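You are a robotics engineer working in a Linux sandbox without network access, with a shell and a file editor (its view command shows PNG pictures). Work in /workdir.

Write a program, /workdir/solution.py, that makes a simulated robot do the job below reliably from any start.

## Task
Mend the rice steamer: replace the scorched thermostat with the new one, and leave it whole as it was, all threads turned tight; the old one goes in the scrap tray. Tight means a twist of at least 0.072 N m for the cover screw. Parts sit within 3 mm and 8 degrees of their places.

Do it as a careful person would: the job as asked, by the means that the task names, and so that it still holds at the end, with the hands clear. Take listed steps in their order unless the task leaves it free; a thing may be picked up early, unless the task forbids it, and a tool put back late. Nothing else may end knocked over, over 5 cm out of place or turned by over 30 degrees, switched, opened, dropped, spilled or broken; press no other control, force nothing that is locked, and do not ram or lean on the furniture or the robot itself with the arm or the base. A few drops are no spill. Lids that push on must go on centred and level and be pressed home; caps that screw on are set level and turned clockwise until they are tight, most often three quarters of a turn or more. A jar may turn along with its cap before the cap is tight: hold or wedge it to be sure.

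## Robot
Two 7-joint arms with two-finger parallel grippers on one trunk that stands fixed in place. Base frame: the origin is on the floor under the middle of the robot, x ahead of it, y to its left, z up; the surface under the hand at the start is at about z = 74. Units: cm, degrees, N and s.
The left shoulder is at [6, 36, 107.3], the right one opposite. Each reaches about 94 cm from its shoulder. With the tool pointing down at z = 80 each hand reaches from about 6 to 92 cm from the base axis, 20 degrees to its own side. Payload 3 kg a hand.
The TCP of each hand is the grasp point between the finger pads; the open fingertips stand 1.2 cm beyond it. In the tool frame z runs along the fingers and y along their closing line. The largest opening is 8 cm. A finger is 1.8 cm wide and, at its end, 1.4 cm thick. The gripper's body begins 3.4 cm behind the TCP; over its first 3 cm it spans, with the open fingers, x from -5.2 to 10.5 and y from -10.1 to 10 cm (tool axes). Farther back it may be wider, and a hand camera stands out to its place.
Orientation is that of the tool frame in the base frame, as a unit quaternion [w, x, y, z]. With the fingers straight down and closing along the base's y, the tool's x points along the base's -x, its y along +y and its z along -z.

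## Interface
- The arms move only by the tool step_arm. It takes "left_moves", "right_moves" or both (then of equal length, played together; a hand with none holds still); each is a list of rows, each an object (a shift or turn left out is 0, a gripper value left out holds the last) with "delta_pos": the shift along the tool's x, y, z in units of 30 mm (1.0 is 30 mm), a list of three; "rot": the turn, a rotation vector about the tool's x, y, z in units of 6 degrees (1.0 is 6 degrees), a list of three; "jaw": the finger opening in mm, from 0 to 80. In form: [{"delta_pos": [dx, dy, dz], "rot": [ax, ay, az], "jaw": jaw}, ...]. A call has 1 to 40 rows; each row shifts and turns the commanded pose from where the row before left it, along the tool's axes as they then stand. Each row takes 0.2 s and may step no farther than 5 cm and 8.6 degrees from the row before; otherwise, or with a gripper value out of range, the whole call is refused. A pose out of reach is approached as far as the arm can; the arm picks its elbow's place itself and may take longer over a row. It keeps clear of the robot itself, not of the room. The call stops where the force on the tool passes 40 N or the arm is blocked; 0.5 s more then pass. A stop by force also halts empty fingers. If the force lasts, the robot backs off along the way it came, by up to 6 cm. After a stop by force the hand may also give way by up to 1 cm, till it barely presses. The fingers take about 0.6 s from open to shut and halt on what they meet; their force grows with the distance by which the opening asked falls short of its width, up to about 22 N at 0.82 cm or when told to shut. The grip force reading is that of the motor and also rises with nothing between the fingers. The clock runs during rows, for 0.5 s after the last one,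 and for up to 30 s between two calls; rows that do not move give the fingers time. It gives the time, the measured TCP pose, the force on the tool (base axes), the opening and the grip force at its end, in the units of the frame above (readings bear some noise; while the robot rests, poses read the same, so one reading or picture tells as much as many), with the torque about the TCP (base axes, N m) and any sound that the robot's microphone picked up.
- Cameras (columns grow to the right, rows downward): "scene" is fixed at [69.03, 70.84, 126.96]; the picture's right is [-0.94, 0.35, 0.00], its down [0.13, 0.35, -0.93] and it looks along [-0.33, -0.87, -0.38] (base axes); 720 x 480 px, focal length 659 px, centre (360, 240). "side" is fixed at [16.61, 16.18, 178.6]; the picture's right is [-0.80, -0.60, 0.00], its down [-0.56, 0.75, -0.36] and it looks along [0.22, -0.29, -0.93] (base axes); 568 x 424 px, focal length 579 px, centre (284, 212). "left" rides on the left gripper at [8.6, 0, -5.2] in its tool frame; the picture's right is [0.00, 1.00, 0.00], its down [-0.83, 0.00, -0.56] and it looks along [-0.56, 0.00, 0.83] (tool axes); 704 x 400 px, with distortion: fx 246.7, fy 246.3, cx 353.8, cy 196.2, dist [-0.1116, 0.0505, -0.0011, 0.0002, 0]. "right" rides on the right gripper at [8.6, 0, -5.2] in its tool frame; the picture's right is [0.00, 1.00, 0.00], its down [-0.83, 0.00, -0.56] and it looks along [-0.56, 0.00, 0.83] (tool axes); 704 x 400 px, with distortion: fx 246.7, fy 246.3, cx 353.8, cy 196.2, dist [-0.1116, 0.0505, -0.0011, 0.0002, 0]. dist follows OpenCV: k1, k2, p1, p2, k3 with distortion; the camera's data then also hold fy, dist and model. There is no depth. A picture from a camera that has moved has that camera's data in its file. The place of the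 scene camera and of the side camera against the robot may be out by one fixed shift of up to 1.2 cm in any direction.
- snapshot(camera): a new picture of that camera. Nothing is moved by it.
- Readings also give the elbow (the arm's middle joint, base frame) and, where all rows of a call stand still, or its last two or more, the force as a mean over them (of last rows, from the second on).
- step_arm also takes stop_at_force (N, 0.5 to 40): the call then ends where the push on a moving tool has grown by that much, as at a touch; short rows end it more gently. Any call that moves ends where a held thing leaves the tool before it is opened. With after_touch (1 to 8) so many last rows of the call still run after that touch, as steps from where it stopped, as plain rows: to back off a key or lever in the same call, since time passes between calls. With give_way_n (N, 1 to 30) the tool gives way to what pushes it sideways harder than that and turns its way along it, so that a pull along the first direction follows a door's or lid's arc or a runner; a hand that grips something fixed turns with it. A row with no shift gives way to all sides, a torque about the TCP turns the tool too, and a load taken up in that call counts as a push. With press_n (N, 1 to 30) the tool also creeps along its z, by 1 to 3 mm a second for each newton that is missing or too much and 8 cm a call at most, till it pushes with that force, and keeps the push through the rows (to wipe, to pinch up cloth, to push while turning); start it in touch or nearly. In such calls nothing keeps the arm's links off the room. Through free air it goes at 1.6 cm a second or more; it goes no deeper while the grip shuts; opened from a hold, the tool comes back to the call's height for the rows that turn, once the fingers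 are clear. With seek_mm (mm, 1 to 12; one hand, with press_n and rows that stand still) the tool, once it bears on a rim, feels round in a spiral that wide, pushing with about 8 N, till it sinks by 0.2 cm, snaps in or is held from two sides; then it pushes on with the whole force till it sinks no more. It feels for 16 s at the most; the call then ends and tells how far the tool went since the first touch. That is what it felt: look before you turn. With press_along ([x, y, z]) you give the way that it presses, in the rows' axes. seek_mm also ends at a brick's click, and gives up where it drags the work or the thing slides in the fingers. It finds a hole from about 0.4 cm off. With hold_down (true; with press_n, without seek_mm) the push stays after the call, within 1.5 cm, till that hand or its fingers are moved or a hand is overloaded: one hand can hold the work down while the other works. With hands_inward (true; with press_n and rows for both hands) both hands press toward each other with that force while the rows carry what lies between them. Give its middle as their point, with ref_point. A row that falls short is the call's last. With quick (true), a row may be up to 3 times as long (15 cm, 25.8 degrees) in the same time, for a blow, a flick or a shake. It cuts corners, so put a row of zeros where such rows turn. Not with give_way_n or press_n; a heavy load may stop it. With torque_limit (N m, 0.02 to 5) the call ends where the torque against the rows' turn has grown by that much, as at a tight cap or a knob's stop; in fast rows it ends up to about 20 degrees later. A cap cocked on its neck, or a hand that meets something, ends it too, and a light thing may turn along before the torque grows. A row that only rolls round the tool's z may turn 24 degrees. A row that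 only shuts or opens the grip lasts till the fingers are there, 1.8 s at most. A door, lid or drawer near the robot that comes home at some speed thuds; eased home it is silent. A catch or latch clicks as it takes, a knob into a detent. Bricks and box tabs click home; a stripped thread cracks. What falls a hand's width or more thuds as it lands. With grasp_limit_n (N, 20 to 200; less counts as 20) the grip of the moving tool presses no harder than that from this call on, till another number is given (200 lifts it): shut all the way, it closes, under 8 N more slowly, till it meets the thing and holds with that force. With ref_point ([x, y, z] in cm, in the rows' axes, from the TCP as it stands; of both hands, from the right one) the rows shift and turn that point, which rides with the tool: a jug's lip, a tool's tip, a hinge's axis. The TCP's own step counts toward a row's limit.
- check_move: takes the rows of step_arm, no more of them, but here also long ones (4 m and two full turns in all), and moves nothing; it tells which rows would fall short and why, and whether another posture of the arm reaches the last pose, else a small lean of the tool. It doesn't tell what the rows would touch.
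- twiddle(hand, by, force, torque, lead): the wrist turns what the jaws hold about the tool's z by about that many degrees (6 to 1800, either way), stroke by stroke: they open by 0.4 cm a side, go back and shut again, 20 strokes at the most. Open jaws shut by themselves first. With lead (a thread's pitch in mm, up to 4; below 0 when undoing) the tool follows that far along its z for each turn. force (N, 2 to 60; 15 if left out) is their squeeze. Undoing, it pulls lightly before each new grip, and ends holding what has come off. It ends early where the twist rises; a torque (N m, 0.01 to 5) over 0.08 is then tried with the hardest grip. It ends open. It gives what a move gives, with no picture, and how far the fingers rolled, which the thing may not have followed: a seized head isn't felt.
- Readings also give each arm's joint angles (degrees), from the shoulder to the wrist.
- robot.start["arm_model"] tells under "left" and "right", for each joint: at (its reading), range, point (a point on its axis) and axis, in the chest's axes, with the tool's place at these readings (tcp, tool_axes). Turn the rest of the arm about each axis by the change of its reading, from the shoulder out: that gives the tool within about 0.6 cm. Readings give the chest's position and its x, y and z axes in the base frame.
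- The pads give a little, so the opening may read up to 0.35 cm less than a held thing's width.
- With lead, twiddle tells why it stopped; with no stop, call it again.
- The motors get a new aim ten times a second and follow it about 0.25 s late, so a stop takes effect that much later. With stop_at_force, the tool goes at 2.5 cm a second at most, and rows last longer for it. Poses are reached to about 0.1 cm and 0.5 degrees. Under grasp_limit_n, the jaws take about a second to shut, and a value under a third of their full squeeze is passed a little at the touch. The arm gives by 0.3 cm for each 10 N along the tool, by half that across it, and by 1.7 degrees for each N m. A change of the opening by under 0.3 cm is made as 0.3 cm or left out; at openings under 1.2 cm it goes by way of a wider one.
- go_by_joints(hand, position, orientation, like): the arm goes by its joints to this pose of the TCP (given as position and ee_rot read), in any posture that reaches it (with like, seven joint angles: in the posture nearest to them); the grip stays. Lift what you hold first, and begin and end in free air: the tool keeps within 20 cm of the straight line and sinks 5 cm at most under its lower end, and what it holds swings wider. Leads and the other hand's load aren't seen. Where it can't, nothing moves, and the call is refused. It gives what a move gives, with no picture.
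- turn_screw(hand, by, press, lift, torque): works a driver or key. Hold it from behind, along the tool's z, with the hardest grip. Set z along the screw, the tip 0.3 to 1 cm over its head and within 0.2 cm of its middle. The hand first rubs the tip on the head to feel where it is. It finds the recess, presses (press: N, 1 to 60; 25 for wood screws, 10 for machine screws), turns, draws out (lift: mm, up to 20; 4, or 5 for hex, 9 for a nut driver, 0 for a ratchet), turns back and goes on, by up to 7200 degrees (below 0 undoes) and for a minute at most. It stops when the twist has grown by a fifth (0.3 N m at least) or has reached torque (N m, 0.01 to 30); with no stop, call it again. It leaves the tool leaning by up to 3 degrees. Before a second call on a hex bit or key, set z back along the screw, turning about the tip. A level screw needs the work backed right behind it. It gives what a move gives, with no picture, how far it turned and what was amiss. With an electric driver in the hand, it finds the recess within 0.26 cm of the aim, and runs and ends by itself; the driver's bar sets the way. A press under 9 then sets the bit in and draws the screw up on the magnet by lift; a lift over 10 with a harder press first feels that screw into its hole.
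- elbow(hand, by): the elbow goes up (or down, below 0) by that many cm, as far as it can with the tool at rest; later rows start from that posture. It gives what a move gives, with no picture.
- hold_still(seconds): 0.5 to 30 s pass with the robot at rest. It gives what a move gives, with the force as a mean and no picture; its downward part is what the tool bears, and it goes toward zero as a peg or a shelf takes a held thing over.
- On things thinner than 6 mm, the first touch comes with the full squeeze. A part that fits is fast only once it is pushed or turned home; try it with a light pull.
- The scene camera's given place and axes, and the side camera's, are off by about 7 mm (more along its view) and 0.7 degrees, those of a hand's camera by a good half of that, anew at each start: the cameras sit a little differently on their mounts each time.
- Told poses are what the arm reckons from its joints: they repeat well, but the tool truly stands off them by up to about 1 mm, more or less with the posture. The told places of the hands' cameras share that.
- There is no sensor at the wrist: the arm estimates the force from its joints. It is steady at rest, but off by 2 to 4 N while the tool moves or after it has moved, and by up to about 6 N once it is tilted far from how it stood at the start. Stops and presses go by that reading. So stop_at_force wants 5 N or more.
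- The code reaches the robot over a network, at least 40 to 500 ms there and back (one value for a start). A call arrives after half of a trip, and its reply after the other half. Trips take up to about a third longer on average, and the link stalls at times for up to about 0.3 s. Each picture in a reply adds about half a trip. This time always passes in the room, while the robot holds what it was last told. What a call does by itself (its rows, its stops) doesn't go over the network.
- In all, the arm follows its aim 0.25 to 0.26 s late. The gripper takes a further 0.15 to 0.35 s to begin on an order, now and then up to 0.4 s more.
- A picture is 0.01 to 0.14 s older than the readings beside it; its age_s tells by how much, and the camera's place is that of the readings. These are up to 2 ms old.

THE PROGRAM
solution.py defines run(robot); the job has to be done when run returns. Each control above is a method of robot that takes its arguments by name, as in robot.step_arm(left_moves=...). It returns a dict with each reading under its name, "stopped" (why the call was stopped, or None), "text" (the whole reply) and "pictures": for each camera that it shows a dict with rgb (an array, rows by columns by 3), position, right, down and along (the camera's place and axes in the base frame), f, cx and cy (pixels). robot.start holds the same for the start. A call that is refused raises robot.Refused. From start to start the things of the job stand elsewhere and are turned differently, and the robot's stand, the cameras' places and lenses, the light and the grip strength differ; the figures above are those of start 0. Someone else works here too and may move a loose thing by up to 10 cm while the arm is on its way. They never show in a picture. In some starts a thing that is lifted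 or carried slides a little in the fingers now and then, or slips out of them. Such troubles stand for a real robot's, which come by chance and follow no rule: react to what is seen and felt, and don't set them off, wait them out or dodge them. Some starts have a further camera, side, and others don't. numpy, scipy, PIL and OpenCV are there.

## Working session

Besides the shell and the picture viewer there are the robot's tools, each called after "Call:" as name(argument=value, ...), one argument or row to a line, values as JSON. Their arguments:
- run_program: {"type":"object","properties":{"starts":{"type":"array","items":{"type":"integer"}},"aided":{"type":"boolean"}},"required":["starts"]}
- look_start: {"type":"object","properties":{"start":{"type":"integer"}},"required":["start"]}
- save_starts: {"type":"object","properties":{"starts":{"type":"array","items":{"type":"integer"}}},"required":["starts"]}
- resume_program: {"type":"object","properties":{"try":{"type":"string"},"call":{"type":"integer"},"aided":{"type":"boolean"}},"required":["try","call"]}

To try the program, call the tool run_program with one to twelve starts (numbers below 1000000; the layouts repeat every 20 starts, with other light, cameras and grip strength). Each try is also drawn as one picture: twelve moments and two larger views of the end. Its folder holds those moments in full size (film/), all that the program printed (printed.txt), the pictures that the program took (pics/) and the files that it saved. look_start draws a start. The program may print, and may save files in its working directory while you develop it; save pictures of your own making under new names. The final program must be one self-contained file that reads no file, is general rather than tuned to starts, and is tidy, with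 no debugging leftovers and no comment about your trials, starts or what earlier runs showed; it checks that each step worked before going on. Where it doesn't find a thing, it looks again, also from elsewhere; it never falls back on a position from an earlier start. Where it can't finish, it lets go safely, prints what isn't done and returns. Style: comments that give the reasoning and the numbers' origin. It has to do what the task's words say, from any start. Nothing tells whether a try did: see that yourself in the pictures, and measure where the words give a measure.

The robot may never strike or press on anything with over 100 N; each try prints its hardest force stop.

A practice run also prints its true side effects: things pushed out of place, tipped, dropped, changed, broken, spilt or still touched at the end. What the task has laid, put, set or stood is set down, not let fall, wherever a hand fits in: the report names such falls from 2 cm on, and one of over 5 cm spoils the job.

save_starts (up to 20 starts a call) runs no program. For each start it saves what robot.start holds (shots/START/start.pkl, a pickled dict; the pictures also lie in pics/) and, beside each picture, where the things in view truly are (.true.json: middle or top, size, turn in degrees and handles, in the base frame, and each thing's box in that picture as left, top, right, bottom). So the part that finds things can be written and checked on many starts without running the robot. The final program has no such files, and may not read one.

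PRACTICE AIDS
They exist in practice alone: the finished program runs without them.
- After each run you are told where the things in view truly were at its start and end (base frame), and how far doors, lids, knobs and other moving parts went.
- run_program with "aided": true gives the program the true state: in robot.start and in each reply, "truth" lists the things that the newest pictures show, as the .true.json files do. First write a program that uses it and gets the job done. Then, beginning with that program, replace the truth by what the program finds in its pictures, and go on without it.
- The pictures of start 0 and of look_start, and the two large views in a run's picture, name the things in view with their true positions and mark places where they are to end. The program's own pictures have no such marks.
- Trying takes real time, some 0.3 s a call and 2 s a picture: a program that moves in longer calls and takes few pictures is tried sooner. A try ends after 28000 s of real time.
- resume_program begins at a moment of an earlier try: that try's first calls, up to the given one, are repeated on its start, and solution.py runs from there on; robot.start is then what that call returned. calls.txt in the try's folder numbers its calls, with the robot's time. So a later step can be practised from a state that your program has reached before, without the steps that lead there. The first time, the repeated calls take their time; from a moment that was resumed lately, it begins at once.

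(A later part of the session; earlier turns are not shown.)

Call:
run_program(
  starts=[1,3,4,5,6,7,8,9,10,11,12,13],
  aided=true,
)

```text
start 1: the program ran to its end; ended at 1062 s after 508 calls; force stops 0; side effects: none; picture: runs/026_start1/film.png
truly, at the start (base frame, cm): new thermostat middle [61.1, -8.1, 77.1], turned 111.0 degrees; rice steamer bottom cover middle [57.8, 8.5, 90.7], turned -90.0 degrees; scrap top [47.8, -17.0, 75.6], turned -90.0 degrees; upturned rice steamer middle [56.7, 8.5, 82.9], turned -90.0 degrees; scrap tray middle [47.8, -17.0, 76.6], turned -90.0 degrees; rice steamer job board middle [54.8, 8.5, 75.1], turned -90.0 degrees; stubby screwdriver middle [41.8, 0.0, 76.8], turned -90.0 degrees
truly, at the end (base frame, cm): new thermostat middle [58.0, 8.5, 87.1], turned 21.0 degrees; rice steamer bottom cover middle [58.0, 8.4, 90.7], turned -90.0 degrees; cover screw middle [58.0, 16.0, 89.9], turned -95.0 degrees; cover screw middle [58.0, 0.8, 89.9], turned 156.0 degrees; scorched thermostat middle [48.0, -16.8, 77.5], turned -90.0 degrees; scrap top [47.8, -17.0, 75.6], turned -90.0 degrees; scrap tray middle [47.8, -17.0, 76.6], turned -90.0 degrees; upturned rice steamer middle [56.9, 8.4, 82.9], turned -90.0 degrees
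Trying again: the old thermostat does not come free.
Trying again: the old thermostat does not come free.
The steamer is mended.

start 3: the program ran to its end; ended at 1102 s after 510 calls; force stops 0; side effects: none; picture: runs/026_start3/film.png
truly, at the start (base frame, cm): new thermostat middle [66.2, -14.9, 77.1], turned 36.0 degrees; rice steamer bottom cover middle [57.8, 3.5, 90.7], turned -90.0 degrees; cover screw middle [57.8, 11.1, 89.9], turned -90.0 degrees; cover screw middle [57.8, -4.1, 89.9], turned -90.0 degrees; scrap top [47.8, -22.0, 75.6], turned -90.0 degrees; upturned rice steamer middle [56.7, 3.5, 82.9], turned -90.0 degrees; scrap tray middle [47.8, -22.0, 76.6], turned -90.0 degrees; rice steamer job board middle [54.8, 3.5, 75.1], turned -90.0 degrees; rice steamer leaflet middle [85.5, -24.0, 87.3], turned -94.0 degrees; stubby screwdriver middle [41.8, -5.0, 76.8], turned -90.0 degrees
truly, at the end (base frame, cm): new thermostat middle [58.0, 3.5, 87.1], turned 52.0 degrees; rice steamer bottom cover middle [57.9, 3.5, 90.7], turned -90.0 degrees; cover screw middle [58.0, 11.1, 89.9], turned -104.0 degrees; cover screw middle [58.0, -4.1, 89.9], turned 69.0 degrees; scorched thermostat middle [48.0, -22.0, 77.5], turned -90.0 degrees; scrap top [47.8, -22.0, 75.6], turned -90.0 degrees; scrap tray middle [47.8, -22.0, 76.6], turned -90.0 degrees; rice steamer leaflet middle [85.5, -24.0, 87.3], turned -94.0 degrees; stubby screwdriver middle [41.8, -5.0, 76.8], turned -90.0 degrees
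The steamer is mended.

start 4: the program ran to its end; ended at 613 s after 292 calls; force stops 0; side effects: none; picture: runs/026_start4/film.png
truly, at the start (base frame, cm): new thermostat middle [69.1, -6.9, 77.1], turned 45.0 degrees; rice steamer bottom cover middle [57.8, 13.5, 90.7], turned -90.0 degrees; cover screw middle [57.8, 21.1, 89.9], turned -90.0 degrees; scrap top [47.8, -12.0, 75.6], turned -90.0 degrees; upturned rice steamer middle [56.7, 13.5, 82.9], turned -90.0 degrees; rice steamer leaflet middle [84.0, -12.0, 87.3], turned -92.0 degrees; rice steamer job board middle [54.8, 13.5, 75.1], turned -90.0 degrees; stubby screwdriver middle [41.8, 5.0, 76.8], turned -90.0 degrees; scrap tray middle [47.8, -12.0, 76.6], turned -90.0 degrees
truly, at the end (base frame, cm): new thermostat middle [69.1, -6.9, 77.1], turned 45.0 degrees; thermostat spring middle [47.0, 45.7, 76.4], turned -74.0 degrees; switch lever middle [60.7, -18.4, 75.8], turned -90.0 degrees; rice steamer bottom cover middle [60.3, 37.1, 77.1], turned -90.0 degrees; cover screw middle [60.3, 44.6, 76.3], turned 157.0 degrees; scorched thermostat middle [57.9, 13.5, 87.1], turned -90.0 degrees; scrap top [47.8, -12.0, 75.6], turned -90.0 degrees; scrap tray middle [47.8, -12.0, 76.6], turned -90.0 degrees; upturned rice steamer middle [56.9, 13.5, 82.9], turned -90.0 degrees; rice steamer job board middle [54.8, 13.5, 75.1], turned -90.0 degrees
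Trying again: the old thermostat does not come free.
Trying again: the old thermostat does not come free.
Trying again: the old thermostat does not come free.
Stopped: the old thermostat does not come free. Not done: put the old thermostat in the tray; seat the new thermostat; put back the spring; put back the lever; put back the cover; tighten the first screw; tighten the second screw; put back the screwdriver.

start 5: the program ran to its end; ended at 529 s after 222 calls; force stops 0; side effects: rc lever is still touched; picture: runs/026_start5/film.png
truly, at the start (base frame, cm): new thermostat middle [59.2, -11.9, 77.1], turned -19.0 degrees; rice steamer bottom cover middle [52.8, 8.5, 90.7], turned -90.0 degrees; cover screw middle [52.8, 16.1, 89.9], turned -90.0 degrees; cover screw middle [52.8, 0.9, 89.9], turned -90.0 degrees; scrap top [42.8, -17.0, 75.6], turned -90.0 degrees; upturned rice steamer middle [51.7, 8.5, 82.9], turned -90.0 degrees; rice steamer leaflet middle [85.7, -18.5, 87.3], turned -82.0 degrees; scrap tray middle [42.8, -17.0, 76.6], turned -90.0 degrees; rice steamer job board middle [49.8, 8.5, 75.1], turned -90.0 degrees
truly, at the end (base frame, cm): new thermostat middle [59.2, -11.9, 77.1], turned -19.0 degrees; thermostat spring middle [52.9, 8.4, 87.6], turned -90.0 degrees; switch lever middle [52.2, -10.6, 96.5], turned 91.0 degrees; rice steamer bottom cover middle [55.3, 31.8, 77.1], turned -90.0 degrees; cover screw middle [55.3, 39.4, 76.3], turned 142.0 degrees; cover screw middle [55.2, 24.2, 76.3], turned 133.0 degrees; scorched thermostat middle [52.9, 8.4, 87.1], turned -90.0 degrees; scrap top [42.8, -17.0, 75.6], turned -90.0 degrees; scrap tray middle [42.8, -17.0, 76.6], turned -90.0 degrees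; upturned rice steamer middle [51.8, 8.4, 82.9], turned -90.0 degrees; stubby screwdriver middle [36.7, 0.1, 76.8], turned -90.0 degrees; rice steamer job board middle [49.8, 8.5, 75.1], turned -90.0 degrees; rice steamer leaflet middle [85.7, -18.5, 87.3], turned -82.0 degrees
Trying again: the right hand was stopped on its way.
Trying again: the right hand was stopped on its way.
Trying again: the right hand was stopped on its way.
Stopped: the right hand was stopped on its way. Not done: take out the lever; take out the spring; put the old thermostat in the tray; seat the new thermostat; put back the spring; put back the lever; put back the cover; tighten the first screw; tighten the second screw; put back the screwdriver.
The right hand is not clear: the right hand was stopped on its way.

start 6: the program ran to its end; ended at 1150 s after 497 calls; force stops 0; side effects: none; picture: runs/026_start6/film.png
truly, at the start (base frame, cm): new thermostat middle [69.5, -6.5, 77.1], turned -108.0 degrees; rice steamer bottom cover middle [57.8, 13.5, 90.7], turned -90.0 degrees; cover screw middle [57.8, 21.1, 89.9], turned -90.0 degrees; cover screw middle [57.8, 5.9, 89.9], turned -90.0 degrees; scrap top [47.8, -12.0, 75.6], turned -90.0 degrees; upturned rice steamer middle [56.7, 13.5, 82.9], turned -90.0 degrees; rice steamer leaflet middle [89.0, -15.5, 87.3], turned -99.0 degrees; rice steamer job board middle [54.8, 13.5, 75.1], turned -90.0 degrees; scrap tray middle [47.8, -12.0, 76.6], turned -90.0 degrees; stubby screwdriver middle [41.8, 5.0, 76.8], turned -90.0 degrees
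truly, at the end (base frame, cm): new thermostat middle [57.9, 13.6, 87.1], turned -106.0 degrees; rice steamer bottom cover middle [57.9, 13.5, 90.7], turned -90.0 degrees; cover screw middle [57.9, 21.1, 89.9], turned -93.0 degrees; cover screw middle [57.9, 5.9, 89.9], turned 164.0 degrees; scorched thermostat middle [48.0, -11.9, 77.5], turned -90.0 degrees; scrap top [47.8, -12.0, 75.6], turned -90.0 degrees; scrap tray middle [47.8, -12.0, 76.6], turned -90.0 degrees; upturned rice steamer middle [56.9, 13.5, 82.9], turned -90.0 degrees; rice steamer job board middle [54.8, 13.5, 75.1], turned -90.0 degrees
Trying again: the cover slipped out of the fingers.
The steamer is mended.

start 7: the program ran to its end; ended at 1518 s after 708 calls; force stops 1, the hardest at 40 N; side effects: none; picture: runs/026_start7/film.png
truly, at the start (base frame, cm): new thermostat middle [68.7, -3.4, 77.1], turned -47.0 degrees; rice steamer bottom cover middle [57.8, 13.5, 90.7], turned -90.0 degrees; cover screw middle [57.8, 21.1, 89.9], turned -90.0 degrees; cover screw middle [57.8, 5.9, 89.9], turned -90.0 degrees; scrap top [53.1, -10.9, 75.6], turned 82.0 degrees; upturned rice steamer middle [56.7, 13.5, 82.9], turned -90.0 degrees; rice steamer leaflet middle [89.1, -14.5, 87.3], turned -88.0 degrees; scrap tray middle [53.1, -10.9, 76.6], turned 82.0 degrees; rice steamer job board middle [54.8, 13.5, 75.1], turned -90.0 degrees
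truly, at the end (base frame, cm): new thermostat middle [59.5, 12.8, 87.1], turned -36.0 degrees; rice steamer bottom cover middle [59.4, 12.7, 90.7], turned -79.0 degrees; cover screw middle [57.9, 20.2, 89.9], turned 170.0 degrees; cover screw middle [61.0, 5.3, 89.9], turned 155.0 degrees; scorched thermostat middle [53.4, -10.9, 77.5], turned -72.0 degrees; scrap top [53.1, -10.9, 75.6], turned 82.0 degrees; scrap tray middle [53.1, -10.9, 76.6], turned 82.0 degrees; upturned rice steamer middle [58.4, 12.6, 82.9], turned -78.0 degrees; rice steamer job board middle [54.9, 13.5, 75.1], turned -90.0 degrees
Trying again: the cover does not come free.
Trying again: the old thermostat does not come free.
Trying again: the screwdriver or the cover has shifted.
Trying again: the screwdriver sits askew in the fingers.
The steamer is mended.

start 8: the program ran to its end; ended at 1174 s after 482 calls; force stops 0; side effects: none; picture: runs/026_start8/film.png
truly, at the start (base frame, cm): new thermostat middle [59.1, -5.9, 77.1], turned 124.0 degrees; rice steamer bottom cover middle [52.8, 13.5, 90.7], turned -90.0 degrees; cover screw middle [52.8, 21.1, 89.9], turned -90.0 degrees; cover screw middle [52.8, 5.9, 89.9], turned -90.0 degrees; scrap top [42.8, -12.0, 75.6], turned -90.0 degrees; upturned rice steamer middle [51.7, 13.5, 82.9], turned -90.0 degrees; rice steamer leaflet middle [85.0, -13.9, 87.3], turned -90.0 degrees; rice steamer job board middle [49.8, 13.5, 75.1], turned -90.0 degrees; stubby screwdriver middle [36.8, 5.0, 76.8], turned -90.0 degrees
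truly, at the end (base frame, cm): new thermostat middle [53.0, 13.4, 87.1], turned 139.0 degrees; rice steamer bottom cover middle [53.0, 13.3, 90.7], turned -90.0 degrees; cover screw middle [53.0, 21.0, 89.9], turned -96.0 degrees; cover screw middle [53.0, 5.8, 89.9], turned 157.0 degrees; scorched thermostat middle [42.9, -11.9, 77.5], turned -89.0 degrees; scrap top [42.8, -12.0, 75.6], turned -90.0 degrees; scrap tray middle [42.8, -12.0, 76.6], turned -90.0 degrees; upturned rice steamer middle [52.0, 13.4, 82.9], turned -90.0 degrees; rice steamer job board middle [49.9, 13.5, 75.1], turned -90.0 degrees
The steamer is mended.

start 9: the program ran to its end; ended at 1152 s after 489 calls; force stops 0; side effects: none; picture: runs/026_start9/film.png
truly, at the start (base frame, cm): new thermostat middle [58.8, -5.0, 77.1], turned 168.0 degrees; rice steamer bottom cover middle [47.8, 13.5, 90.7], turned -90.0 degrees; cover screw middle [47.8, 21.1, 89.9], turned -90.0 degrees; cover screw middle [47.8, 5.9, 89.9], turned -90.0 degrees; scrap top [37.8, -12.0, 75.6], turned -90.0 degrees; rice steamer leaflet middle [79.3, -10.0, 87.3], turned -105.0 degrees; upturned rice steamer middle [46.7, 13.5, 82.9], turned -90.0 degrees; scrap tray middle [37.8, -12.0, 76.6], turned -90.0 degrees; rice steamer job board middle [44.8, 13.5, 75.1], turned -90.0 degrees
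truly, at the end (base frame, cm): new thermostat middle [48.1, 13.1, 87.1], turned 168.0 degrees; rice steamer bottom cover middle [48.0, 13.1, 90.7], turned -90.0 degrees; cover screw middle [48.0, 20.8, 89.9], turned -94.0 degrees; cover screw middle [48.0, 5.6, 89.9], turned -20.0 degrees; scorched thermostat middle [38.0, -12.0, 77.5], turned -90.0 degrees; scrap top [37.8, -12.0, 75.6], turned -90.0 degrees; upturned rice steamer middle [47.0, 13.2, 82.9], turned -90.0 degrees; scrap tray middle [37.8, -12.0, 76.6], turned -90.0 degrees; rice steamer job board middle [44.9, 13.4, 75.1], turned -90.0 degrees; rice steamer leaflet middle [79.3, -10.0, 87.3], turned -105.0 degrees
The steamer is mended.

start 10: the program ran to its end; ended at 1198 s after 570 calls; force stops 0; side effects: none; picture: runs/026_start10/film.png
truly, at the start (base frame, cm): new thermostat middle [52.2, -8.7, 77.1], turned 78.0 degrees; rice steamer bottom cover middle [47.8, 8.5, 90.7], turned -90.0 degrees; cover screw middle [47.8, 16.1, 89.9], turned -90.0 degrees; cover screw middle [47.8, 0.9, 89.9], turned -90.0 degrees; scrap top [37.8, -17.0, 75.6], turned -90.0 degrees; rice steamer leaflet middle [76.1, -14.0, 87.3], turned -96.0 degrees; upturned rice steamer middle [46.7, 8.5, 82.9], turned -90.0 degrees; scrap tray middle [37.8, -17.0, 76.6], turned -90.0 degrees; rice steamer job board middle [44.8, 8.5, 75.1], turned -90.0 degrees
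truly, at the end (base frame, cm): new thermostat middle [47.9, 8.2, 87.1], turned -10.0 degrees; rice steamer bottom cover middle [47.9, 8.2, 90.7], turned -88.0 degrees; cover screw middle [47.6, 15.8, 89.9], turned -106.0 degrees; cover screw middle [48.1, 0.6, 89.9], turned 142.0 degrees; scorched thermostat middle [38.1, -16.9, 77.5], turned -90.0 degrees; scrap top [37.8, -17.0, 75.6], turned -90.0 degrees; scrap tray middle [37.8, -17.0, 76.6], turned -90.0 degrees; rice steamer leaflet middle [76.1, -14.0, 87.3], turned -96.0 degrees; upturned rice steamer middle [46.8, 8.2, 82.9], turned -88.0 degrees
Trying again: the screwdriver or the cover has shifted.
The steamer is mended.

start 11: the program ran to its end; ended at 1330 s after 614 calls; force stops 0; side effects: none; picture: runs/026_start11/film.png
truly, at the start (base frame, cm): new thermostat middle [58.7, -13.2, 77.1], turned 16.0 degrees; rice steamer bottom cover middle [52.8, 3.5, 90.7], turned -90.0 degrees; cover screw middle [52.8, 11.1, 89.9], turned -90.0 degrees; cover screw middle [52.8, -4.1, 89.9], turned -90.0 degrees; scrap top [42.8, -22.0, 75.6], turned -90.0 degrees; rice steamer leaflet middle [80.0, -25.6, 87.3], turned -86.0 degrees; scrap tray middle [42.8, -22.0, 76.6], turned -90.0 degrees; upturned rice steamer middle [51.7, 3.5, 82.9], turned -90.0 degrees; stubby screwdriver middle [36.8, -5.0, 76.8], turned -90.0 degrees; rice steamer job board middle [49.8, 3.5, 75.1], turned -90.0 degrees
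truly, at the end (base frame, cm): new thermostat middle [52.9, 3.5, 87.1], turned 58.0 degrees; rice steamer bottom cover middle [52.9, 3.5, 90.7], turned -90.0 degrees; cover screw middle [52.9, 11.0, 89.9], turned -114.0 degrees; cover screw middle [52.9, -4.2, 89.9], turned -126.0 degrees; scorched thermostat middle [43.0, -21.9, 77.5], turned -91.0 degrees; scrap top [42.8, -22.0, 75.6], turned -90.0 degrees; scrap tray middle [42.8, -22.0, 76.6], turned -90.0 degrees; rice steamer leaflet middle [80.0, -25.6, 87.3], turned -86.0 degrees; stubby screwdriver middle [36.7, -4.8, 76.8], turned -90.0 degrees
Trying again: the new thermostat does not go into its seat.
The steamer is mended.

start 12: the program ran to its end; ended at 1188 s after 504 calls; force stops 1, the hardest at 40 N; side effects: none; picture: runs/026_start12/film.png
truly, at the start (base frame, cm): new thermostat middle [66.1, -15.6, 77.1], turned -145.0 degrees; rice steamer bottom cover middle [57.8, 3.5, 90.7], turned -90.0 degrees; cover screw middle [57.8, 11.1, 89.9], turned -90.0 degrees; cover screw middle [57.8, -4.1, 89.9], turned -90.0 degrees; scrap top [47.8, -22.0, 75.6], turned -90.0 degrees; upturned rice steamer middle [56.7, 3.5, 82.9], turned -90.0 degrees; scrap tray middle [47.8, -22.0, 76.6], turned -90.0 degrees; rice steamer job board middle [54.8, 3.5, 75.1], turned -90.0 degrees; stubby screwdriver middle [41.8, -5.0, 76.8], turned -90.0 degrees
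truly, at the end (base frame, cm): new thermostat middle [58.1, 3.5, 87.1], turned -130.0 degrees; rice steamer bottom cover middle [58.1, 3.4, 90.7], turned -91.0 degrees; cover screw middle [58.1, 11.0, 89.9], turned -116.0 degrees; cover screw middle [58.0, -4.2, 89.9], turned 151.0 degrees; scorched thermostat middle [48.0, -21.9, 77.5], turned -90.0 degrees; scrap top [47.8, -22.0, 75.6], turned -90.0 degrees; scrap tray middle [47.8, -22.0, 76.6], turned -90.0 degrees; rice steamer leaflet middle [85.3, -24.2, 87.3], turned -95.0 degrees; stubby screwdriver middle [42.0, -4.8, 76.8], turned -90.0 degrees
Trying again: the old thermostat does not come free.
The steamer is mended.

start 13: the program ran to its end; ended at 996 s after 485 calls; force stops 0; side effects: none; picture: runs/026_start13/film.png
truly, at the start (base frame, cm): new thermostat middle [62.9, -12.9, 77.1], turned 127.0 degrees; rice steamer bottom cover middle [57.8, 8.5, 90.7], turned -90.0 degrees; cover screw middle [57.8, 16.1, 89.9], turned -90.0 degrees; cover screw middle [57.8, 0.9, 89.9], turned -90.0 degrees; scrap top [47.8, -17.0, 75.6], turned -90.0 degrees; upturned rice steamer middle [56.7, 8.5, 82.9], turned -90.0 degrees; rice steamer job board middle [54.8, 8.5, 75.1], turned -90.0 degrees; scrap tray middle [47.8, -17.0, 76.6], turned -90.0 degrees; rice steamer leaflet middle [87.0, -20.1, 87.3], turned -83.0 degrees; stubby screwdriver middle [41.8, 0.0, 76.8], turned -90.0 degrees
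truly, at the end (base frame, cm): new thermostat middle [58.1, 8.4, 87.1], turned 142.0 degrees; rice steamer bottom cover middle [58.1, 8.3, 90.7], turned -90.0 degrees; cover screw middle [58.1, 16.0, 89.9], turned 172.0 degrees; cover screw middle [58.0, 0.8, 89.9], turned 160.0 degrees; scorched thermostat middle [48.0, -17.0, 77.5], turned -90.0 degrees; scrap top [47.8, -17.0, 75.6], turned -90.0 degrees; scrap tray middle [47.8, -17.0, 76.6], turned -90.0 degrees; upturned rice steamer middle [57.0, 8.4, 82.9], turned -90.0 degrees; rice steamer leaflet middle [87.0, -20.1, 87.3], turned -83.0 degrees
The steamer is mended.
```

```bash
cd /workdir; python3 dev/brief.py 026 d | cut -c1-220; sed -n 2,12p runs/026_start1/log.txt | cut -c1-600
```

```text
== 026_start1 [' 1062 END elbow -0.79']
     540 PRINT Trying again: the old thermostat does not come free.
     558 PRINT Trying again: the old thermostat does not come free.
  q cover 0.91 f_calibr 0.91 cover re 0.95 screwdri 0.64 scrap tr 0.70 new ther 0.92 f_hand_o 0.73 f_gauge_ 0.84 f_aim 0.75 lever 0.74 steamer 0.81 old ther 0.63 f_seat 0.49 f_check_ 0.96
  d  | 16 20 25 31 37 44 48 51 49 | 14 19 24 30 35 41 45 49 49 | 47 40 34 27 22 13 9 5 | 47 42 37 31 23 19 13 9
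  tipx max 0.19 touches 10 tight 8
== 026_start3 [' 1102 END elbow -0.7']
  q cover 0.92 f_calibr 0.91 cover re 0.97 screwdri 0.60 scrap tr 0.57 new ther 0.92 f_hand_o 0.70 f_gauge_ 0.84 f_aim 0.80 lever 0.76 steamer 0.78 old ther 0.63 f_seat 0.42 f_check_ 0.94
  d  | 14 21 24 30 38 44 47 51 53 | 14 19 23 30 34 39 46 50 53 | 49 43 38 31 25 21 13 10 | 46 42 35 34 28 22 16 11 8
  tipx max 0.10 touches 13 tight 23
== 026_start4 ['  613 END elbow -0.39']
     541 PRINT Trying again: the old thermostat does not come free.
     559 PRINT Trying again: the old thermostat does not come free.
     577 PRINT Trying again: the old thermostat does not come free.
     594 PRINT Stopped: the old thermostat does not come free. Not done: put the old thermostat in the tray; seat the new thermostat; put back the spring; put back the lever
  q cover 0.77 f_calibr 0.90 cover re 0.89 screwdri 0.67 scrap tr 1.00 new ther 0.96 f_hand_o 0.74 f_gauge_ 0.84 f_aim 0.69 lever 0.67 steamer 0.84 old ther 0.75
  d  | 13 19 27 31 37 42 49 51 50 | 16 24 26 31 34 40 49 50 52
  tipx max 0.14 touches 0 tight 0
== 026_start5 ['  528 END elbow 0.1']
     523 PRINT Trying again: the right hand was stopped on its way.
     525 PRINT Trying again: the right hand was stopped on its way.
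     526 PRINT Trying again: the right hand was stopped on its way.
     527 PRINT Stopped: the right hand was stopped on its way. Not done: take out the lever; take out the spring; put the old thermostat in the tray; seat the new thermostat
     528 PRINT The right hand is not clear: the right hand was stopped on its way.
  q cover 0.96 f_calibr 0.90 cover re 1.00 screwdri 0.68 scrap tr 1.00 new ther 0.90 f_hand_o 0.75 f_gauge_ 0.85 f_aim 0.75 lever 0.78
  d  | 14 17 25 31 34 42 46 50 50 | 13 19 26 30 35 39 46 48 51
  tipx max 0.13 touches 0 tight 0
== 026_start6 [' 1149 END elbow -0.71']
     491 PRINT Trying again: the cover slipped out of the fingers.
  q cover 0.80 f_calibr 0.91 cover re 0.90 screwdri 0.65 scrap tr 0.56 new ther 0.84 f_hand_o 0.70 f_gauge_ 0.87 f_aim 0.70 lever 0.72 steamer 0.79 old ther 0.61 f_seat 0.50 f_check_ 0.94
  d  | 15 20 28 32 37 45 50 53 53 | 15 23 28 32 40 45 51 55 55 | 48 44 37 34 25 19 14 10 | 44 36 30 25 21 14 8 5
  tipx max 0.13 touches 11 tight 10
== 026_start7 [' 1518 END elbow -0.8']
     645 PRINT Trying again: the cover does not come free.
     758 PRINT Trying again: the old thermostat does not come free.
    1136 PRINT Trying again: the screwdriver or the cover has shifted.
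    1173 PRINT Trying again: the screwdriver sits askew in the fingers.
  q cover 0.72 f_calibr 0.90 cover re 0.97 screwdri 0.70 scrap tr 0.64 new ther 0.91 f_hand_o 0.68 f_gauge_ 0.78 f_aim 0.39 lever 0.67 steamer 0.87 old ther 0.66 f_seat 0.47 f_check_ 0.94
  d  | 14 17 23 29 35 40 48 53 52 | 14 17 20 26 30 34 36 42 45 | 53 52 49 | 54 54 56 | 50 41 31 -11 -13 -13 -16 -15 -17 -17 35 32 28 23 18 13 8 7 | 47 44 38 30 29 24 18 11 9
  tipx max 0.44 touches 9 tight 21
== 026_start8 [' 1174 END elbow -0.11']
  q cover 0.93 f_calibr 0.91 cover re 0.97 screwdri 0.68 scrap tr 0.56 new ther 0.97 f_hand_o 0.72 f_gauge_ 0.83 f_aim 0.68 lever 0.75 steamer 0.82 old ther 0.60 f_seat 0.47 f_check_ 0.93
  d  | 15 19 27 31 37 42 47 50 49 | 10 17 21 24 30 35 42 42 43 | 45 40 31 26 18 11 0 -2 | 46 40 32 27 15 9 1 -4
  tipx max 0.16 touches 9 tight 14
== 026_start9 [' 1152 END elbow -0.29']
  q cover 0.92 f_calibr 0.91 cover re 0.84 screwdri 0.68 scrap tr 0.63 new ther 0.77 f_hand_o 0.66 f_gauge_ 0.84 f_aim 0.66 lever 0.74 steamer 0.82 old ther 0.59 f_seat 0.47 f_check_ 0.95
  d  | 15 20 26 32 37 43 48 51 49 | 13 16 20 26 33 35 41 42 44 | 48 40 31 28 20 15 8 0 -1 | 47 40 32 27 20 10 2 -1
  tipx max 0.12 touches 8 tight 10
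== 026_start10 [' 1198 END elbow -1.81']
     424 PRINT Trying again: the screwdriver or the cover has shifted.
  q cover 0.92 f_calibr 0.90 cover re 0.91 screwdri 0.69 scrap tr 0.61 new ther 0.86 f_hand_o 0.27 f_gauge_ 0.78 f_aim 0.35 lever 0.68 steamer 0.83 old ther 0.65 f_seat 0.42 f_check_ 0.97
  d  | 16 23 27 32 36 43 48 54 52 | 24 16 20 19 23 26 28 38 30 32 7 -8 -2 -2 -2 -2 23 53 50 49 49 | 49 41 33 30 21 12 8 4 | 43 39 33 28 19 15 6 4
  tipx max 0.72 touches 16 tight 13
== 026_start11 [' 1330 END elbow -0.7']
     719 PRINT Trying again: the new thermostat does not go into its seat.
  q cover 0.93 f_calibr 0.90 cover re 0.94 screwdri 0.66 scrap tr 0.73 new ther 0.96 f_hand_o 0.73 f_gauge_ 0.85 f_aim 0.71 lever 0.71 steamer 0.81 old ther 0.65 f_seat 0.49 f_check_ 0.95
  d  | 11 16 24 27 32 39 46 49 49 | 17 20 27 30 37 43 49 53 52 | 45 41 34 29 21 16 12 5 4 | 49 42 38 33 28 23 19 13 6 4
  tipx max 0.13 touches 28 tight 68
== 026_start12 [' 1188 END elbow -0.99']
     604 PRINT Trying again: the old thermostat does not come free.
  q cover 0.89 f_calibr 0.89 cover re 0.91 screwdri 0.72 scrap tr 0.72 new ther 0.83 f_hand_o 0.71 f_gauge_ 0.89 f_aim 0.76 lever 0.73 steamer 0.83 old ther 0.68 f_seat 0.45 f_check_ 0.96
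  d  | 13 19 24 29 34 41 46 51 49 | 15 20 25 29 36 39 46 52 52 | 49 45 35 31 22 15 8 2 | 47 44 35 30 25 19 13 5
  tipx max 0.21 touches 13 tight 15
== 026_start13 ['  996 END elbow -0.8']
  q cover 0.94 f_calibr 0.90 cover re 0.87 screwdri 0.70 scrap tr 0.60 new ther 0.87 f_hand_o 0.77 f_gauge_ 0.81 f_aim 0.69 lever 0.75 steamer 0.83 old ther 0.60 f_seat 0.44 f_check_ 0.96
  d  | 12 16 23 26 34 40 43 47 48 | 14 23 26 33 37 44 47 55 51 | 49 41 34 28 19 11 7 0 | 46 41 38 30 22 16 11 6
  tipx max 0.13 touches 9 tight 15
    3     l find_steamer/park/travel n10 [49.98 43.99 28.02] y0.1 F [-0.5  0.1  0.8] Tz 0.07 gap 8.0 J7 -8.6    
    3 ['stopped', 'text', 'time_s', 'left_position', 'left_ee_rot', 'left_wrist_force', 'left_mean force', 'left_torque', 'left_opening', 'left_grasp_force', 'left_joint angles', 'left_elbow', 'right_position', 'right_ee_rot', 'right_wrist_force', 'right_mean force', 'right_torque', 'right_opening', 'right_grasp_force', 'right_joint angles', 'right_elbow', "left joints allow a turn about the tool's z of", 'chest position', 'chest axes', 'truth', 'pictures'] time_s: 2.6
left_position: [49.98, 43.99, 103.22]
left_ee_rot: [0.001, -0.001, 1.0, 0.001]
left_wrist_force: [-0.5, 0.1, 0.8]
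left_mean force: [-0.56, 0.31, 0.22]
left_torque: [-0.05, 0.0, 0.07]
left_opening: 8.0
left_grasp_force: 0.0
left_joint angles: [-3.7, -14.7, -6.4, 140.9, -2.1, 53.7, -8.6]
left_elbow: [5.9, 36.91, 139.91]
```

```bash
cd /workdir && for s in 1 4 7 12 3; do echo == $s; grep -B2 -A1 -E "scrap_old/pick/lift n5" runs/026_start$s/log.txt | grep -v "^--" | cut -c1-190 | head -8; done; echo; echo == 5; awk '$1>=505 && $1<=526' runs/026_start5/log.txt | cut -c1-220; grep -h "STOP" runs/026_start{7,12}/log.txt | grep -v -E "touch|stroke" | cut -c1-260
```

```text
== 1
  531     r grasp/settle/move n3 [57.8   8.72 12.24] y0.1 F [1.1 0.6 2. ] Tz -0.04 gap 4.83 J7 60.9    
  533     r lift/grasp/jaws n2 [57.84  8.57 12.22] y-0.1 F [ 1.6 -2.9  4.7] Tz -0.02 gap 3.67 J7 61.1    
  535     r scrap_old/pick/lift n5 [57.8   8.59 12.81] y-0.1 F [ 2.  -1.9 -2.9] Tz -0.01 gap 3.67 J7 60.9  scorch [57.9, 8.6, 87.7] y-90.0 t0  
  536     r pick/lift/move n4 [57.83  8.59 12.31] y-0.1 F [ 1.6 -3.4  2.2] Tz -0.1 gap 3.67 J7 61.6  scorch [57.9, 8.6, 87.2] y-90.0 t0  
  550     r grasp/settle/move n3 [57.88  8.65 12.21] y-0.1 F [-0.4 -0.2  3.1] Tz 0.03 gap 4.78 J7 61.6    
  551     r lift/grasp/jaws n2 [57.85  8.55 12.23] y-0.1 F [-0.8 -1.7  3.1] Tz 0.04 gap 3.67 J7 61.7    
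  553     r scrap_old/pick/lift n5 [57.88  8.57 12.86] y-0.1 F [-1.5 -3.1 -1. ] Tz -0.05 gap 3.67 J7 61.4  scorch [57.9, 8.6, 87.8] y-90.0 t0  
  555     r pick/lift/move n5 [57.87  8.59 12.3 ] y-0.1 F [ 0.4 -2.1  1. ] Tz 0.06 gap 3.67 J7 61.6  scorch [57.9, 8.6, 87.2] y-90.0 t0  
== 4
  532     r grasp/settle/move n3 [57.82 13.72 12.24] y0.3 F [ 2.9 -1.4  0.7] Tz -0.01 gap 4.81 J7 60.8    
  534     r lift/grasp/jaws n2 [57.83 13.61 12.25] y0.2 F [ 1.4 -4.5  0.9] Tz -0.01 gap 3.67 J7 61.0    
  536     r scrap_old/pick/lift n5 [57.79 13.61 12.78] y0.2 F [ 3.1 -3.2 -3.5] Tz -0.02 gap 3.67 J7 60.9  scorch [57.9, 13.6, 87.7] y-90.0 t0  
  538     r pick/lift/move n4 [57.81 13.6  12.35] y0.2 F [ 2.8 -3.7 -1.4] Tz 0.04 gap 3.67 J7 60.9  scorch [57.9, 13.6, 87.3] y-90.0 t0  
  551     r grasp/settle/move n3 [57.84 13.78 12.23] y0.2 F [-0.7 -1.4  0.6] Tz -0.02 gap 4.77 J7 61.1    
  553     r lift/grasp/jaws n2 [57.88 13.63 12.24] y-0.0 F [-0.5 -3.2  1.1] Tz 0.06 gap 3.67 J7 61.1    
  555     r scrap_old/pick/lift n5 [57.86 13.62 12.8 ] y0.1 F [ 1.9 -3.7 -4.7] Tz -0.02 gap 3.67 J7 60.9  scorch [57.9, 13.6, 87.7] y-90.0 t1  
  556     r pick/lift/move n4 [57.88 13.62 12.3 ] y0.0 F [ 0.6 -5.9 -2.6] Tz 0.06 gap 3.67 J7 60.7  scorch [57.9, 13.6, 87.2] y-90.0 t1  
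== 7
  750     r grasp/settle/move n3 [59.37 12.75 12.24] y-3.4 F [1.4 1.6 1.4] Tz 0.15 gap 4.8 J7 62.0    
  752     r lift/grasp/jaws n2 [59.49 12.8  12.34] y-3.1 F [0.6 0.3 3.4] Tz 0.05 gap 3.62 J7 61.3    
  754     r scrap_old/pick/lift n5 [59.46 12.77 12.91] y-3.1 F [ 5.2  1.5 -2.5] Tz -0.16 gap 3.62 J7 61.2  scorch [59.2, 12.7, 87.8] y-80.0 t3  
  755     r pick/lift/move n4 [59.46 12.78 12.49] y-3.1 F [ 2.   1.7 -0.8] Tz 0.16 gap 3.62 J7 61.2  scorch [59.2, 12.8, 87.3] y-80.0 t3  
  767     r lift/grasp/move n7 [59.35 12.78 12.2 ] y-3.1 F [-0.2  1.1  1.2] Tz 0.1 gap 4.82 J7 61.7    
  768     r lift/grasp/jaws n2 [59.35 12.78 12.2 ] y-3.1 F [-0.2  1.3  1.4] Tz 0.09 gap 3.65 J7 61.7    
  770     r scrap_old/pick/lift n5 [59.32 12.79 13.03] y-3.1 F [ 1.4  0.7 -1.1] Tz -0.1 gap 3.65 J7 61.5  scorch [59.2, 12.8, 88.0] y-82.0 t0  
  772     r pick/lift/move n5 [59.42 12.72 15.2 ] y-3.1 F [ 0.6  1.2 -3.1] Tz -0.1 gap 3.65 J7 60.8  scorch [59.3, 12.7, 90.1] y-82.0 t0  
== 12
  595     r grasp/settle/move n3 [57.95  3.69 12.21] y-0.0 F [-2.1 -0.8  2.8] Tz -0.07 gap 4.84 J7 60.3    
  597     r lift/grasp/jaws n2 [57.92  3.55 12.19] y0.1 F [-1.7 -1.9  2.8] Tz 0.03 gap 3.71 J7 59.9    
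  599     r scrap_old/pick/lift n5 [57.95  3.55 12.76] y0.2 F [-1.8 -2.4 -0.8] Tz -0.04 gap 3.71 J7 59.5  scorch [57.9, 3.6, 87.7] y-90.0 t0  
  601     r pick/lift/move n4 [57.88  3.52 12.34] y0.1 F [ 0.2 -2.   1.7] Tz 0.08 gap 3.71 J7 60.1  scorch [57.9, 3.5, 87.3] y-90.0 t0  
  614     r lift/grasp/move n8 [57.89  3.63 12.21] y0.1 F [-1.3 -0.2 -1.4] Tz 0.16 gap 4.8 J7 60.2    
  616     r lift/grasp/jaws n2 [57.91  3.53 12.22] y0.2 F [-0.4 -0.7 -0.4] Tz -0.03 gap 3.71 J7 60.2   STOP in row 1 the force on the tool passed its limit  
  618     r scrap_old/pick/lift n5 [57.9   3.54 13.05] y0.2 F [-1.1 -0.5 -1.9] Tz -0.09 gap 3.71 J7 59.8  scorch [57.9, 3.5, 87.9] y-90.0 t1  
  619     r pick/lift/move n5 [57.9   3.49 15.17] y0.2 F [-1.9  0.2 -0.2] Tz 0.05 gap 3.71 J7 58.8  scorch [57.9, 3.5, 90.0] y-90.0 t1  
== 3
  546     r grasp/settle/move n3 [57.81  3.69 12.19] y0.3 F [-1.  -1.2  2.5] Tz 0.04 gap 4.82 J7 61.2    
  548     r lift/grasp/jaws n2 [57.84  3.53 12.21] y0.1 F [-2.  -4.9  0.3] Tz 0.05 gap 3.7 J7 61.2    
  549     r scrap_old/pick/lift n5 [57.82  3.55 12.91] y0.2 F [-0.9 -3.4 -1.7] Tz -0.01 gap 3.7 J7 60.8  scorch [57.9, 3.6, 87.9] y-90.0 t0  
  551     r pick/lift/move n5 [57.84  3.62 15.3 ] y0.2 F [-0.9 -1.6 -0.4] Tz 0.01 gap 3.7 J7 59.8  scorch [57.9, 3.7, 90.3] y-90.0 t0  

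== 5
  505     r pick/hover/travel n21 [49.25  8.43 20.05] y0.1 F [0.  0.5 0.6] Tz 0.02 gap 1.54 J7 64.4    
  505    LOOK v048_r_take-out-lever_spot drift 0.038
  505   SPOT lever [49.26  8.33 13.  ] y179.9 l0.0 moved 0.25 [0.68, 0.78, 0.68, 0.48, 0.49, 0.48, 0.48] 0.9s lever [49.6, 8.4, 88.8] y-90.0 t0
  508     r lift/grasp/move n3 [49.1   8.28 17.02] y0.1 F [-0.6  0.7  1.3] Tz 0.23 gap 1.54 J7 66.5    
  510     r grasp/settle/move n3 [49.12  8.37 17.13] y-0.5 F [0.1 1.1 0.5] Tz 0.03 gap 1.54 J7 66.6    
  512     r lift/grasp/move n8 [49.03  8.27 14.54] y0.0 F [ 1.2 -1.   1.3] Tz 0.25 gap 1.54 J7 67.7    
  514     r grasp/settle/move n3 [49.05  8.39 14.56] y0.0 F [ 1.7 -1.2  0.2] Tz 0.12 gap 1.54 J7 67.7    
  515     r lift/grasp/jaws n2 [49.04  8.37 14.55] y-0.0 F [ 0.4 -0.6 -0.4] Tz 0.0 gap 0.53 J7 67.7    
  517     r take_out_lever/pick/lift n5 [49.05  8.37 15.31] y-0.0 F [-0.5  0.5 -1.4] Tz -0.15 gap 0.53 J7 67.2  lever [49.6, 8.4, 89.6] y-90.0 t0  
  519     r pick/lift/move n5 [49.07  8.37 17.57] y-0.0 F [-1.5  0.2 -1.4] Tz -0.19 gap 0.53 J7 65.8  lever [49.6, 8.4, 91.8] y-90.0 t0  
  523     r set_aside/set_down/travel n27 [ 52.95 -10.73  22.13] y179.1 F [ 0.9  0.5 -1.2] Tz 0.14 gap 0.53 J7 -113.2  lever [52.4, -10.7, 96.4] y89.0 t1 STOP in row 1 the arm was blocked (forearm on somethi 
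  523 PRINT Trying again: the right hand was stopped on its way.
  525     r set_aside/set_down/travel n12 [ 52.87 -10.71  22.18] y180.0 F [-0.5 -0.9 -0.6] Tz -0.02 gap 0.53 J7 -114.0  lever [52.4, -10.7, 96.4] y90.0 t1 STOP in row 3 the arm was blocked (forearm on somethi 
  525 PRINT Trying again: the right hand was stopped on its way.
  526     r set_aside/set_down/travel n12 [ 52.87 -10.71  22.18] y-179.9 F [ 0.7 -0.7 -1. ] Tz -0.05 gap 0.53 J7 -114.2  lever [52.4, -10.7, 96.4] y90.0 t1 STOP in row 3 the arm was blocked (forearm on somethi 
  526 PRINT Trying again: the right hand was stopped on its way.
  616     r lift/grasp/jaws n2 [57.91  3.53 12.22] y0.2 F [-0.4 -0.7 -0.4] Tz -0.03 gap 3.71 J7 60.2   STOP in row 1 the force on the tool passed its limit  
```

```bash
cd /workdir && f() { grep -E "STEP|AIM|/stroke n|gauge_driver \[|gauge_driver/touch|hand_over \[|PRINT|draw_out" runs/026_start$1/log.txt | awk -v a=$2 -v b=$3 '$1>=a && $1<=b' | sed -e 's/screw //g; s/ t0//g; s/undo\///; s/tighten\///; s/begin_screw\///' | cut -c1-215; }; f 10 230 440; echo; grep -E "^ +(2[3-9]|3)[0-9]+ .*STOP" runs/026_start7/log.txt | cut -c1-200
```

```text
  232   AIM tip [-0.16  0.01  7.6 ] [47.91 16.12 14.9 ] cover yaw -0.2
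  238     l stroke n26 [47.94 16.09 23.04] y55.7 F [-0.1  0.3  4.4] Tz -0.01 gap 3.1 J7 78.9  [47.9, 16.1, 90.3] y-119.0 ; [47.8, 0.9, 89.9] y-90.0 ; [48.2, 15.9, 95.4] y-28.0 t83  
  242     l draw_out n19 [47.97 16.15 23.57] y142.8 F [-0.3  0.1 -0.4] Tz -0.06 gap 3.1 J7 -191.6    
  245   AIM tip [-0.16  0.01  7.6 ] [47.93 16.1  14.9 ] cover yaw -0.2
  250     l stroke n26 [47.94 15.99 23.02] y55.8 F [-1.3  0.8  7.3] Tz -0.07 gap 3.1 J7 80.1  [47.9, 16.1, 90.3] y155.0 ; [47.8, 0.9, 89.9] y-90.0 ; [48.2, 15.8, 95.4] y-21.0 t84  
  255     l draw_out n19 [47.94 16.05 23.58] y142.7 F [0.4 0.5 0.1] Tz 0.04 gap 3.1 J7 -190.9    
  255 STEP undo [array([ 0. , -7.6,  0. ])] floors 75.23 75.3
  258    FIT gauge_driver [44.92 22.65 27.  ] y-179.9 l1.3 q 0.81 d [ 0.01 -0.01 -0.03] [ 0.69 -1.03  0.  ] 
  264     l gauge_driver/touch n15 [47.7   2.41 22.47] y0.1 F [-0.7 -0.3 -0.1] Tz 0.02 gap 3.1 J7 40.9   STOP in row 1 the force on the tool changed by as muc 
  265     l gauge_driver/touch n7 [47.7   2.41 22.47] y0.1 F [-0.5 -0.3 -0.1] Tz 0.01 gap 3.1 J7 40.9   STOP in row 2 the force on the tool changed by as muc 
  265    FIT gauge_driver [45.1  22.63 19.4 ] y9.2 l89.9 q 0.83 d [ 0.   -0.    0.01] [ 0.   -0.06  0.  ] 
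  274   AIM tip [-0.2   0.    7.57] [47.97  0.89 14.9 ] cover yaw 0.2
  280     l stroke n26 [47.88  0.86 22.71] y33.5 F [-1.4  0.5  6.3] Tz 0.04 gap 3.1 J7 75.3  [47.9, 16.1, 90.3] y153.0 ; [47.8, 0.9, 89.9] y17.0 ; [48.1, 0.6, 95.1] y-48.0 t84  
  284     l draw_out n19 [47.92  0.89 23.32] y120.7 F [ 0.7 -1.  -0.3] Tz -0.1 gap 3.1 J7 -196.3    
  286   AIM tip [-0.2  -0.    7.57] [47.95  0.88 14.9 ] cover yaw 0.1
  292     l stroke n26 [47.97  0.81 22.63] y33.6 F [-0.6  1.7  7.6] Tz 0.0 gap 3.1 J7 75.4  [47.9, 16.1, 90.3] y153.0 ; [47.8, 0.9, 90.0] y-137.0 ; [48.1, 0.5, 95.1] y-50.0 t84  
  297     l draw_out n19 [47.94  0.8  23.11] y120.5 F [ 0.3  0.2 -0.2] Tz -0.04 gap 3.1 J7 -196.2    
  299   AIM tip [-0.15 -0.02  7.57] [47.97  0.86 14.9 ] cover yaw 0.2
  305     l stroke n26 [47.99  0.91 22.67] y33.6 F [-2.1  0.7  7.5] Tz -0.04 gap 3.1 J7 75.2  [47.9, 16.1, 90.3] y153.0 ; [47.9, 0.9, 90.0] y-45.0 ; [48.1, 0.6, 95.1] y-55.0 t83  
  309     l draw_out n19 [48.    0.88 23.03] y120.5 F [-0.3 -0.1  0. ] Tz -0.04 gap 3.1 J7 -196.2    
  312   AIM tip [-0.11 -0.03  7.57] [48.    0.86 14.9 ] cover yaw 0.2
  318     l stroke n26 [48.    0.93 22.66] y33.8 F [-2.7  1.4 10.4] Tz 0.05 gap 3.1 J7 75.0  [47.9, 16.1, 90.3] y153.0 ; [47.9, 0.9, 90.0] y46.0 ; [48.2, 0.6, 95.1] y-58.0 t83  
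  322     l draw_out n19 [47.96  0.88 23.11] y120.7 F [ 0.4 -0.3  0. ] Tz -0.14 gap 3.1 J7 -196.4    
  324   AIM tip [-0.08 -0.04  7.57] [48.    0.88 14.9 ] cover yaw 0.2
  329     l stroke n26 [48.05  0.97 22.7 ] y33.7 F [-2.   1.6 10.1] Tz -0.12 gap 3.1 J7 74.9  [47.9, 16.1, 90.3] y153.0 ; [47.9, 0.9, 90.0] y-138.0 ; [48.2, 0.6, 95.2] y-60.0 t83  
  334     l draw_out n19 [48.01  0.91 23.16] y120.5 F [ 0.5 -0.5 -1.1] Tz -0.02 gap 3.1 J7 -196.8    
  335   AIM tip [-0.06 -0.05  7.57] [48.    0.87 14.9 ] cover yaw 0.2
  341     l stroke n26 [47.97  0.92 22.73] y33.7 F [-0.9  0.5  7.4] Tz 0.01 gap 3.1 J7 75.1  [47.9, 16.1, 90.3] y153.0 ; [47.9, 0.9, 90.1] y-43.0 ; [48.1, 0.6, 95.2] y-54.0 t83  
  346     l draw_out n19 [47.91  0.95 23.17] y120.7 F [ 0.7 -1.1 -0.7] Tz -0.06 gap 3.1 J7 -196.6    
  348   AIM tip [-0.08 -0.06  7.57] [48.    0.88 14.9 ] cover yaw 0.2
  354     l stroke n26 [47.95  0.94 22.75] y33.7 F [-1.1 -0.6  8.4] Tz -0.11 gap 3.1 J7 74.9  [47.9, 16.1, 90.3] y153.0 ; [47.9, 0.9, 90.1] y46.0 ; [48.1, 0.6, 95.2] y-54.0 t83  
  358     l draw_out n19 [48.01  0.94 23.16] y120.9 F [ 0.3  0.  -1.3] Tz 0.0 gap 3.1 J7 -196.1    
  361   AIM tip [-0.11 -0.06  7.57] [48.02  0.85 14.9 ] cover yaw 0.4
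  367     l stroke n26 [48.03  0.86 22.85] y33.8 F [-0.8  2.9  8.2] Tz 0.11 gap 3.1 J7 75.3  [47.9, 16.1, 90.3] y153.0 ; [47.9, 0.9, 90.1] y83.0 ; [48.2, 0.6, 95.3] y-54.0 t84  
  371     l draw_out n19 [48.01  0.9  23.28] y120.6 F [ 0.3 -0.1 -1.1] Tz -0.05 gap 3.1 J7 -196.9    
  374   AIM tip [-0.11 -0.06  7.57] [48.04  0.86 14.9 ] cover yaw 0.3
  380     l stroke n26 [48.04  0.94 22.77] y33.7 F [0.  3.2 5.5] Tz 0.01 gap 3.1 J7 74.9  [47.9, 16.0, 90.3] y153.0 ; [47.9, 0.9, 90.1] y-137.0 ; [48.2, 0.6, 95.2] y-55.0 t83  
  384     l draw_out n19 [48.06  0.93 23.33] y120.7 F [0.8 0.8 0.1] Tz -0.04 gap 3.1 J7 -197.2    
  387   AIM tip [-0.08 -0.06  7.57] [48.06  0.87 14.9 ] cover yaw 0.3
  392     l stroke n26 [48.01  1.07 22.79] y33.6 F [-5.3  7.   6.5] Tz -0.08 gap 3.1 J7 75.1  [47.3, 15.9, 90.4] y155.0 ; [47.9, 0.7, 90.2] y38.0 ; [48.0, 0.8, 95.3] y-71.0 t85  
  397     l draw_out n19 [48.08  0.82 23.26] y120.8 F [ 0.2 -1.6  0.3] Tz -0.02 gap 3.1 J7 -196.6    
  400   AIM tip [0.05 0.02 7.57] [48.04  0.71 14.9 ] cover yaw 2.4
  405     l stroke n26 [47.95  0.81 22.54] y33.8 F [-2.7  3.2  6.5] Tz 0.02 gap 3.1 J7 74.7  [47.3, 15.9, 90.3] y155.0 ; [47.9, 0.7, 90.2] y-76.0 ; [47.8, 0.4, 95.0] y-94.0 t84  
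  410     l draw_out n19 [48.07  0.77 23.07] y120.8 F [ 0.3 -0.8  0.5] Tz -0.07 gap 3.1 J7 -196.3    
  412   AIM tip [-0.01  0.03  7.57] [48.03  0.71 14.9 ] cover yaw 2.3
  418     l stroke n26 [48.04  0.74 22.39] y33.8 F [-3.4  1.5  6.1] Tz -0.17 gap 3.1 J7 74.6  [47.3, 15.9, 90.3] y155.0 ; [47.9, 0.7, 90.2] y19.0 ; [47.9, 0.3, 94.9] y-100.0 t84  
  423     l draw_out n19 [48.05  0.75 22.9 ] y120.8 F [ 0.2 -0.3  0.4] Tz -0.12 gap 3.1 J7 -196.2    
  424 PRINT Trying again: the screwdriver or the cover has shifted.
  429    FIT gauge_driver [45.   22.54 27.12] y-179.8 l6.6 q 0.90 d [ 0.02  0.   -0.05] [-0.34  6.54  0.  ] 
  434     l gauge_driver/touch n15 [48.56  2.12 22.4 ] y-0.3 F [0.4 0.  1. ] Tz -0.04 gap 3.1 J7 40.4   STOP in row 1 the force on the tool changed by as muc 
  436     l gauge_driver/touch n8 [48.56  2.11 22.4 ] y-0.3 F [ 0.2 -0.1  1. ] Tz -0.06 gap 3.1 J7 40.4   STOP in row 3 the force on the tool changed by as muc 
  436    FIT gauge_driver [44.33 22.6  19.58] y172.4 l89.2 q 0.89 d [ 0.  0. -0.] [-0.    0.03 -0.02] 

  276     l begin_screw/gauge_driver/touch n15 [57.92  7.31 22.39] y-0.2 F [1.2 0.  1.4] Tz 0.06 gap 3.1 J7 31.7   STOP in row 1 the force on the tool changed by as muc 
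  277     l begin_screw/gauge_driver/touch n7 [57.89  7.3  22.39] y-0.2 F [1. 1. 0.] Tz 0.08 gap 3.1 J7 31.9   STOP in row 3 the force on the tool changed by as muc 
```

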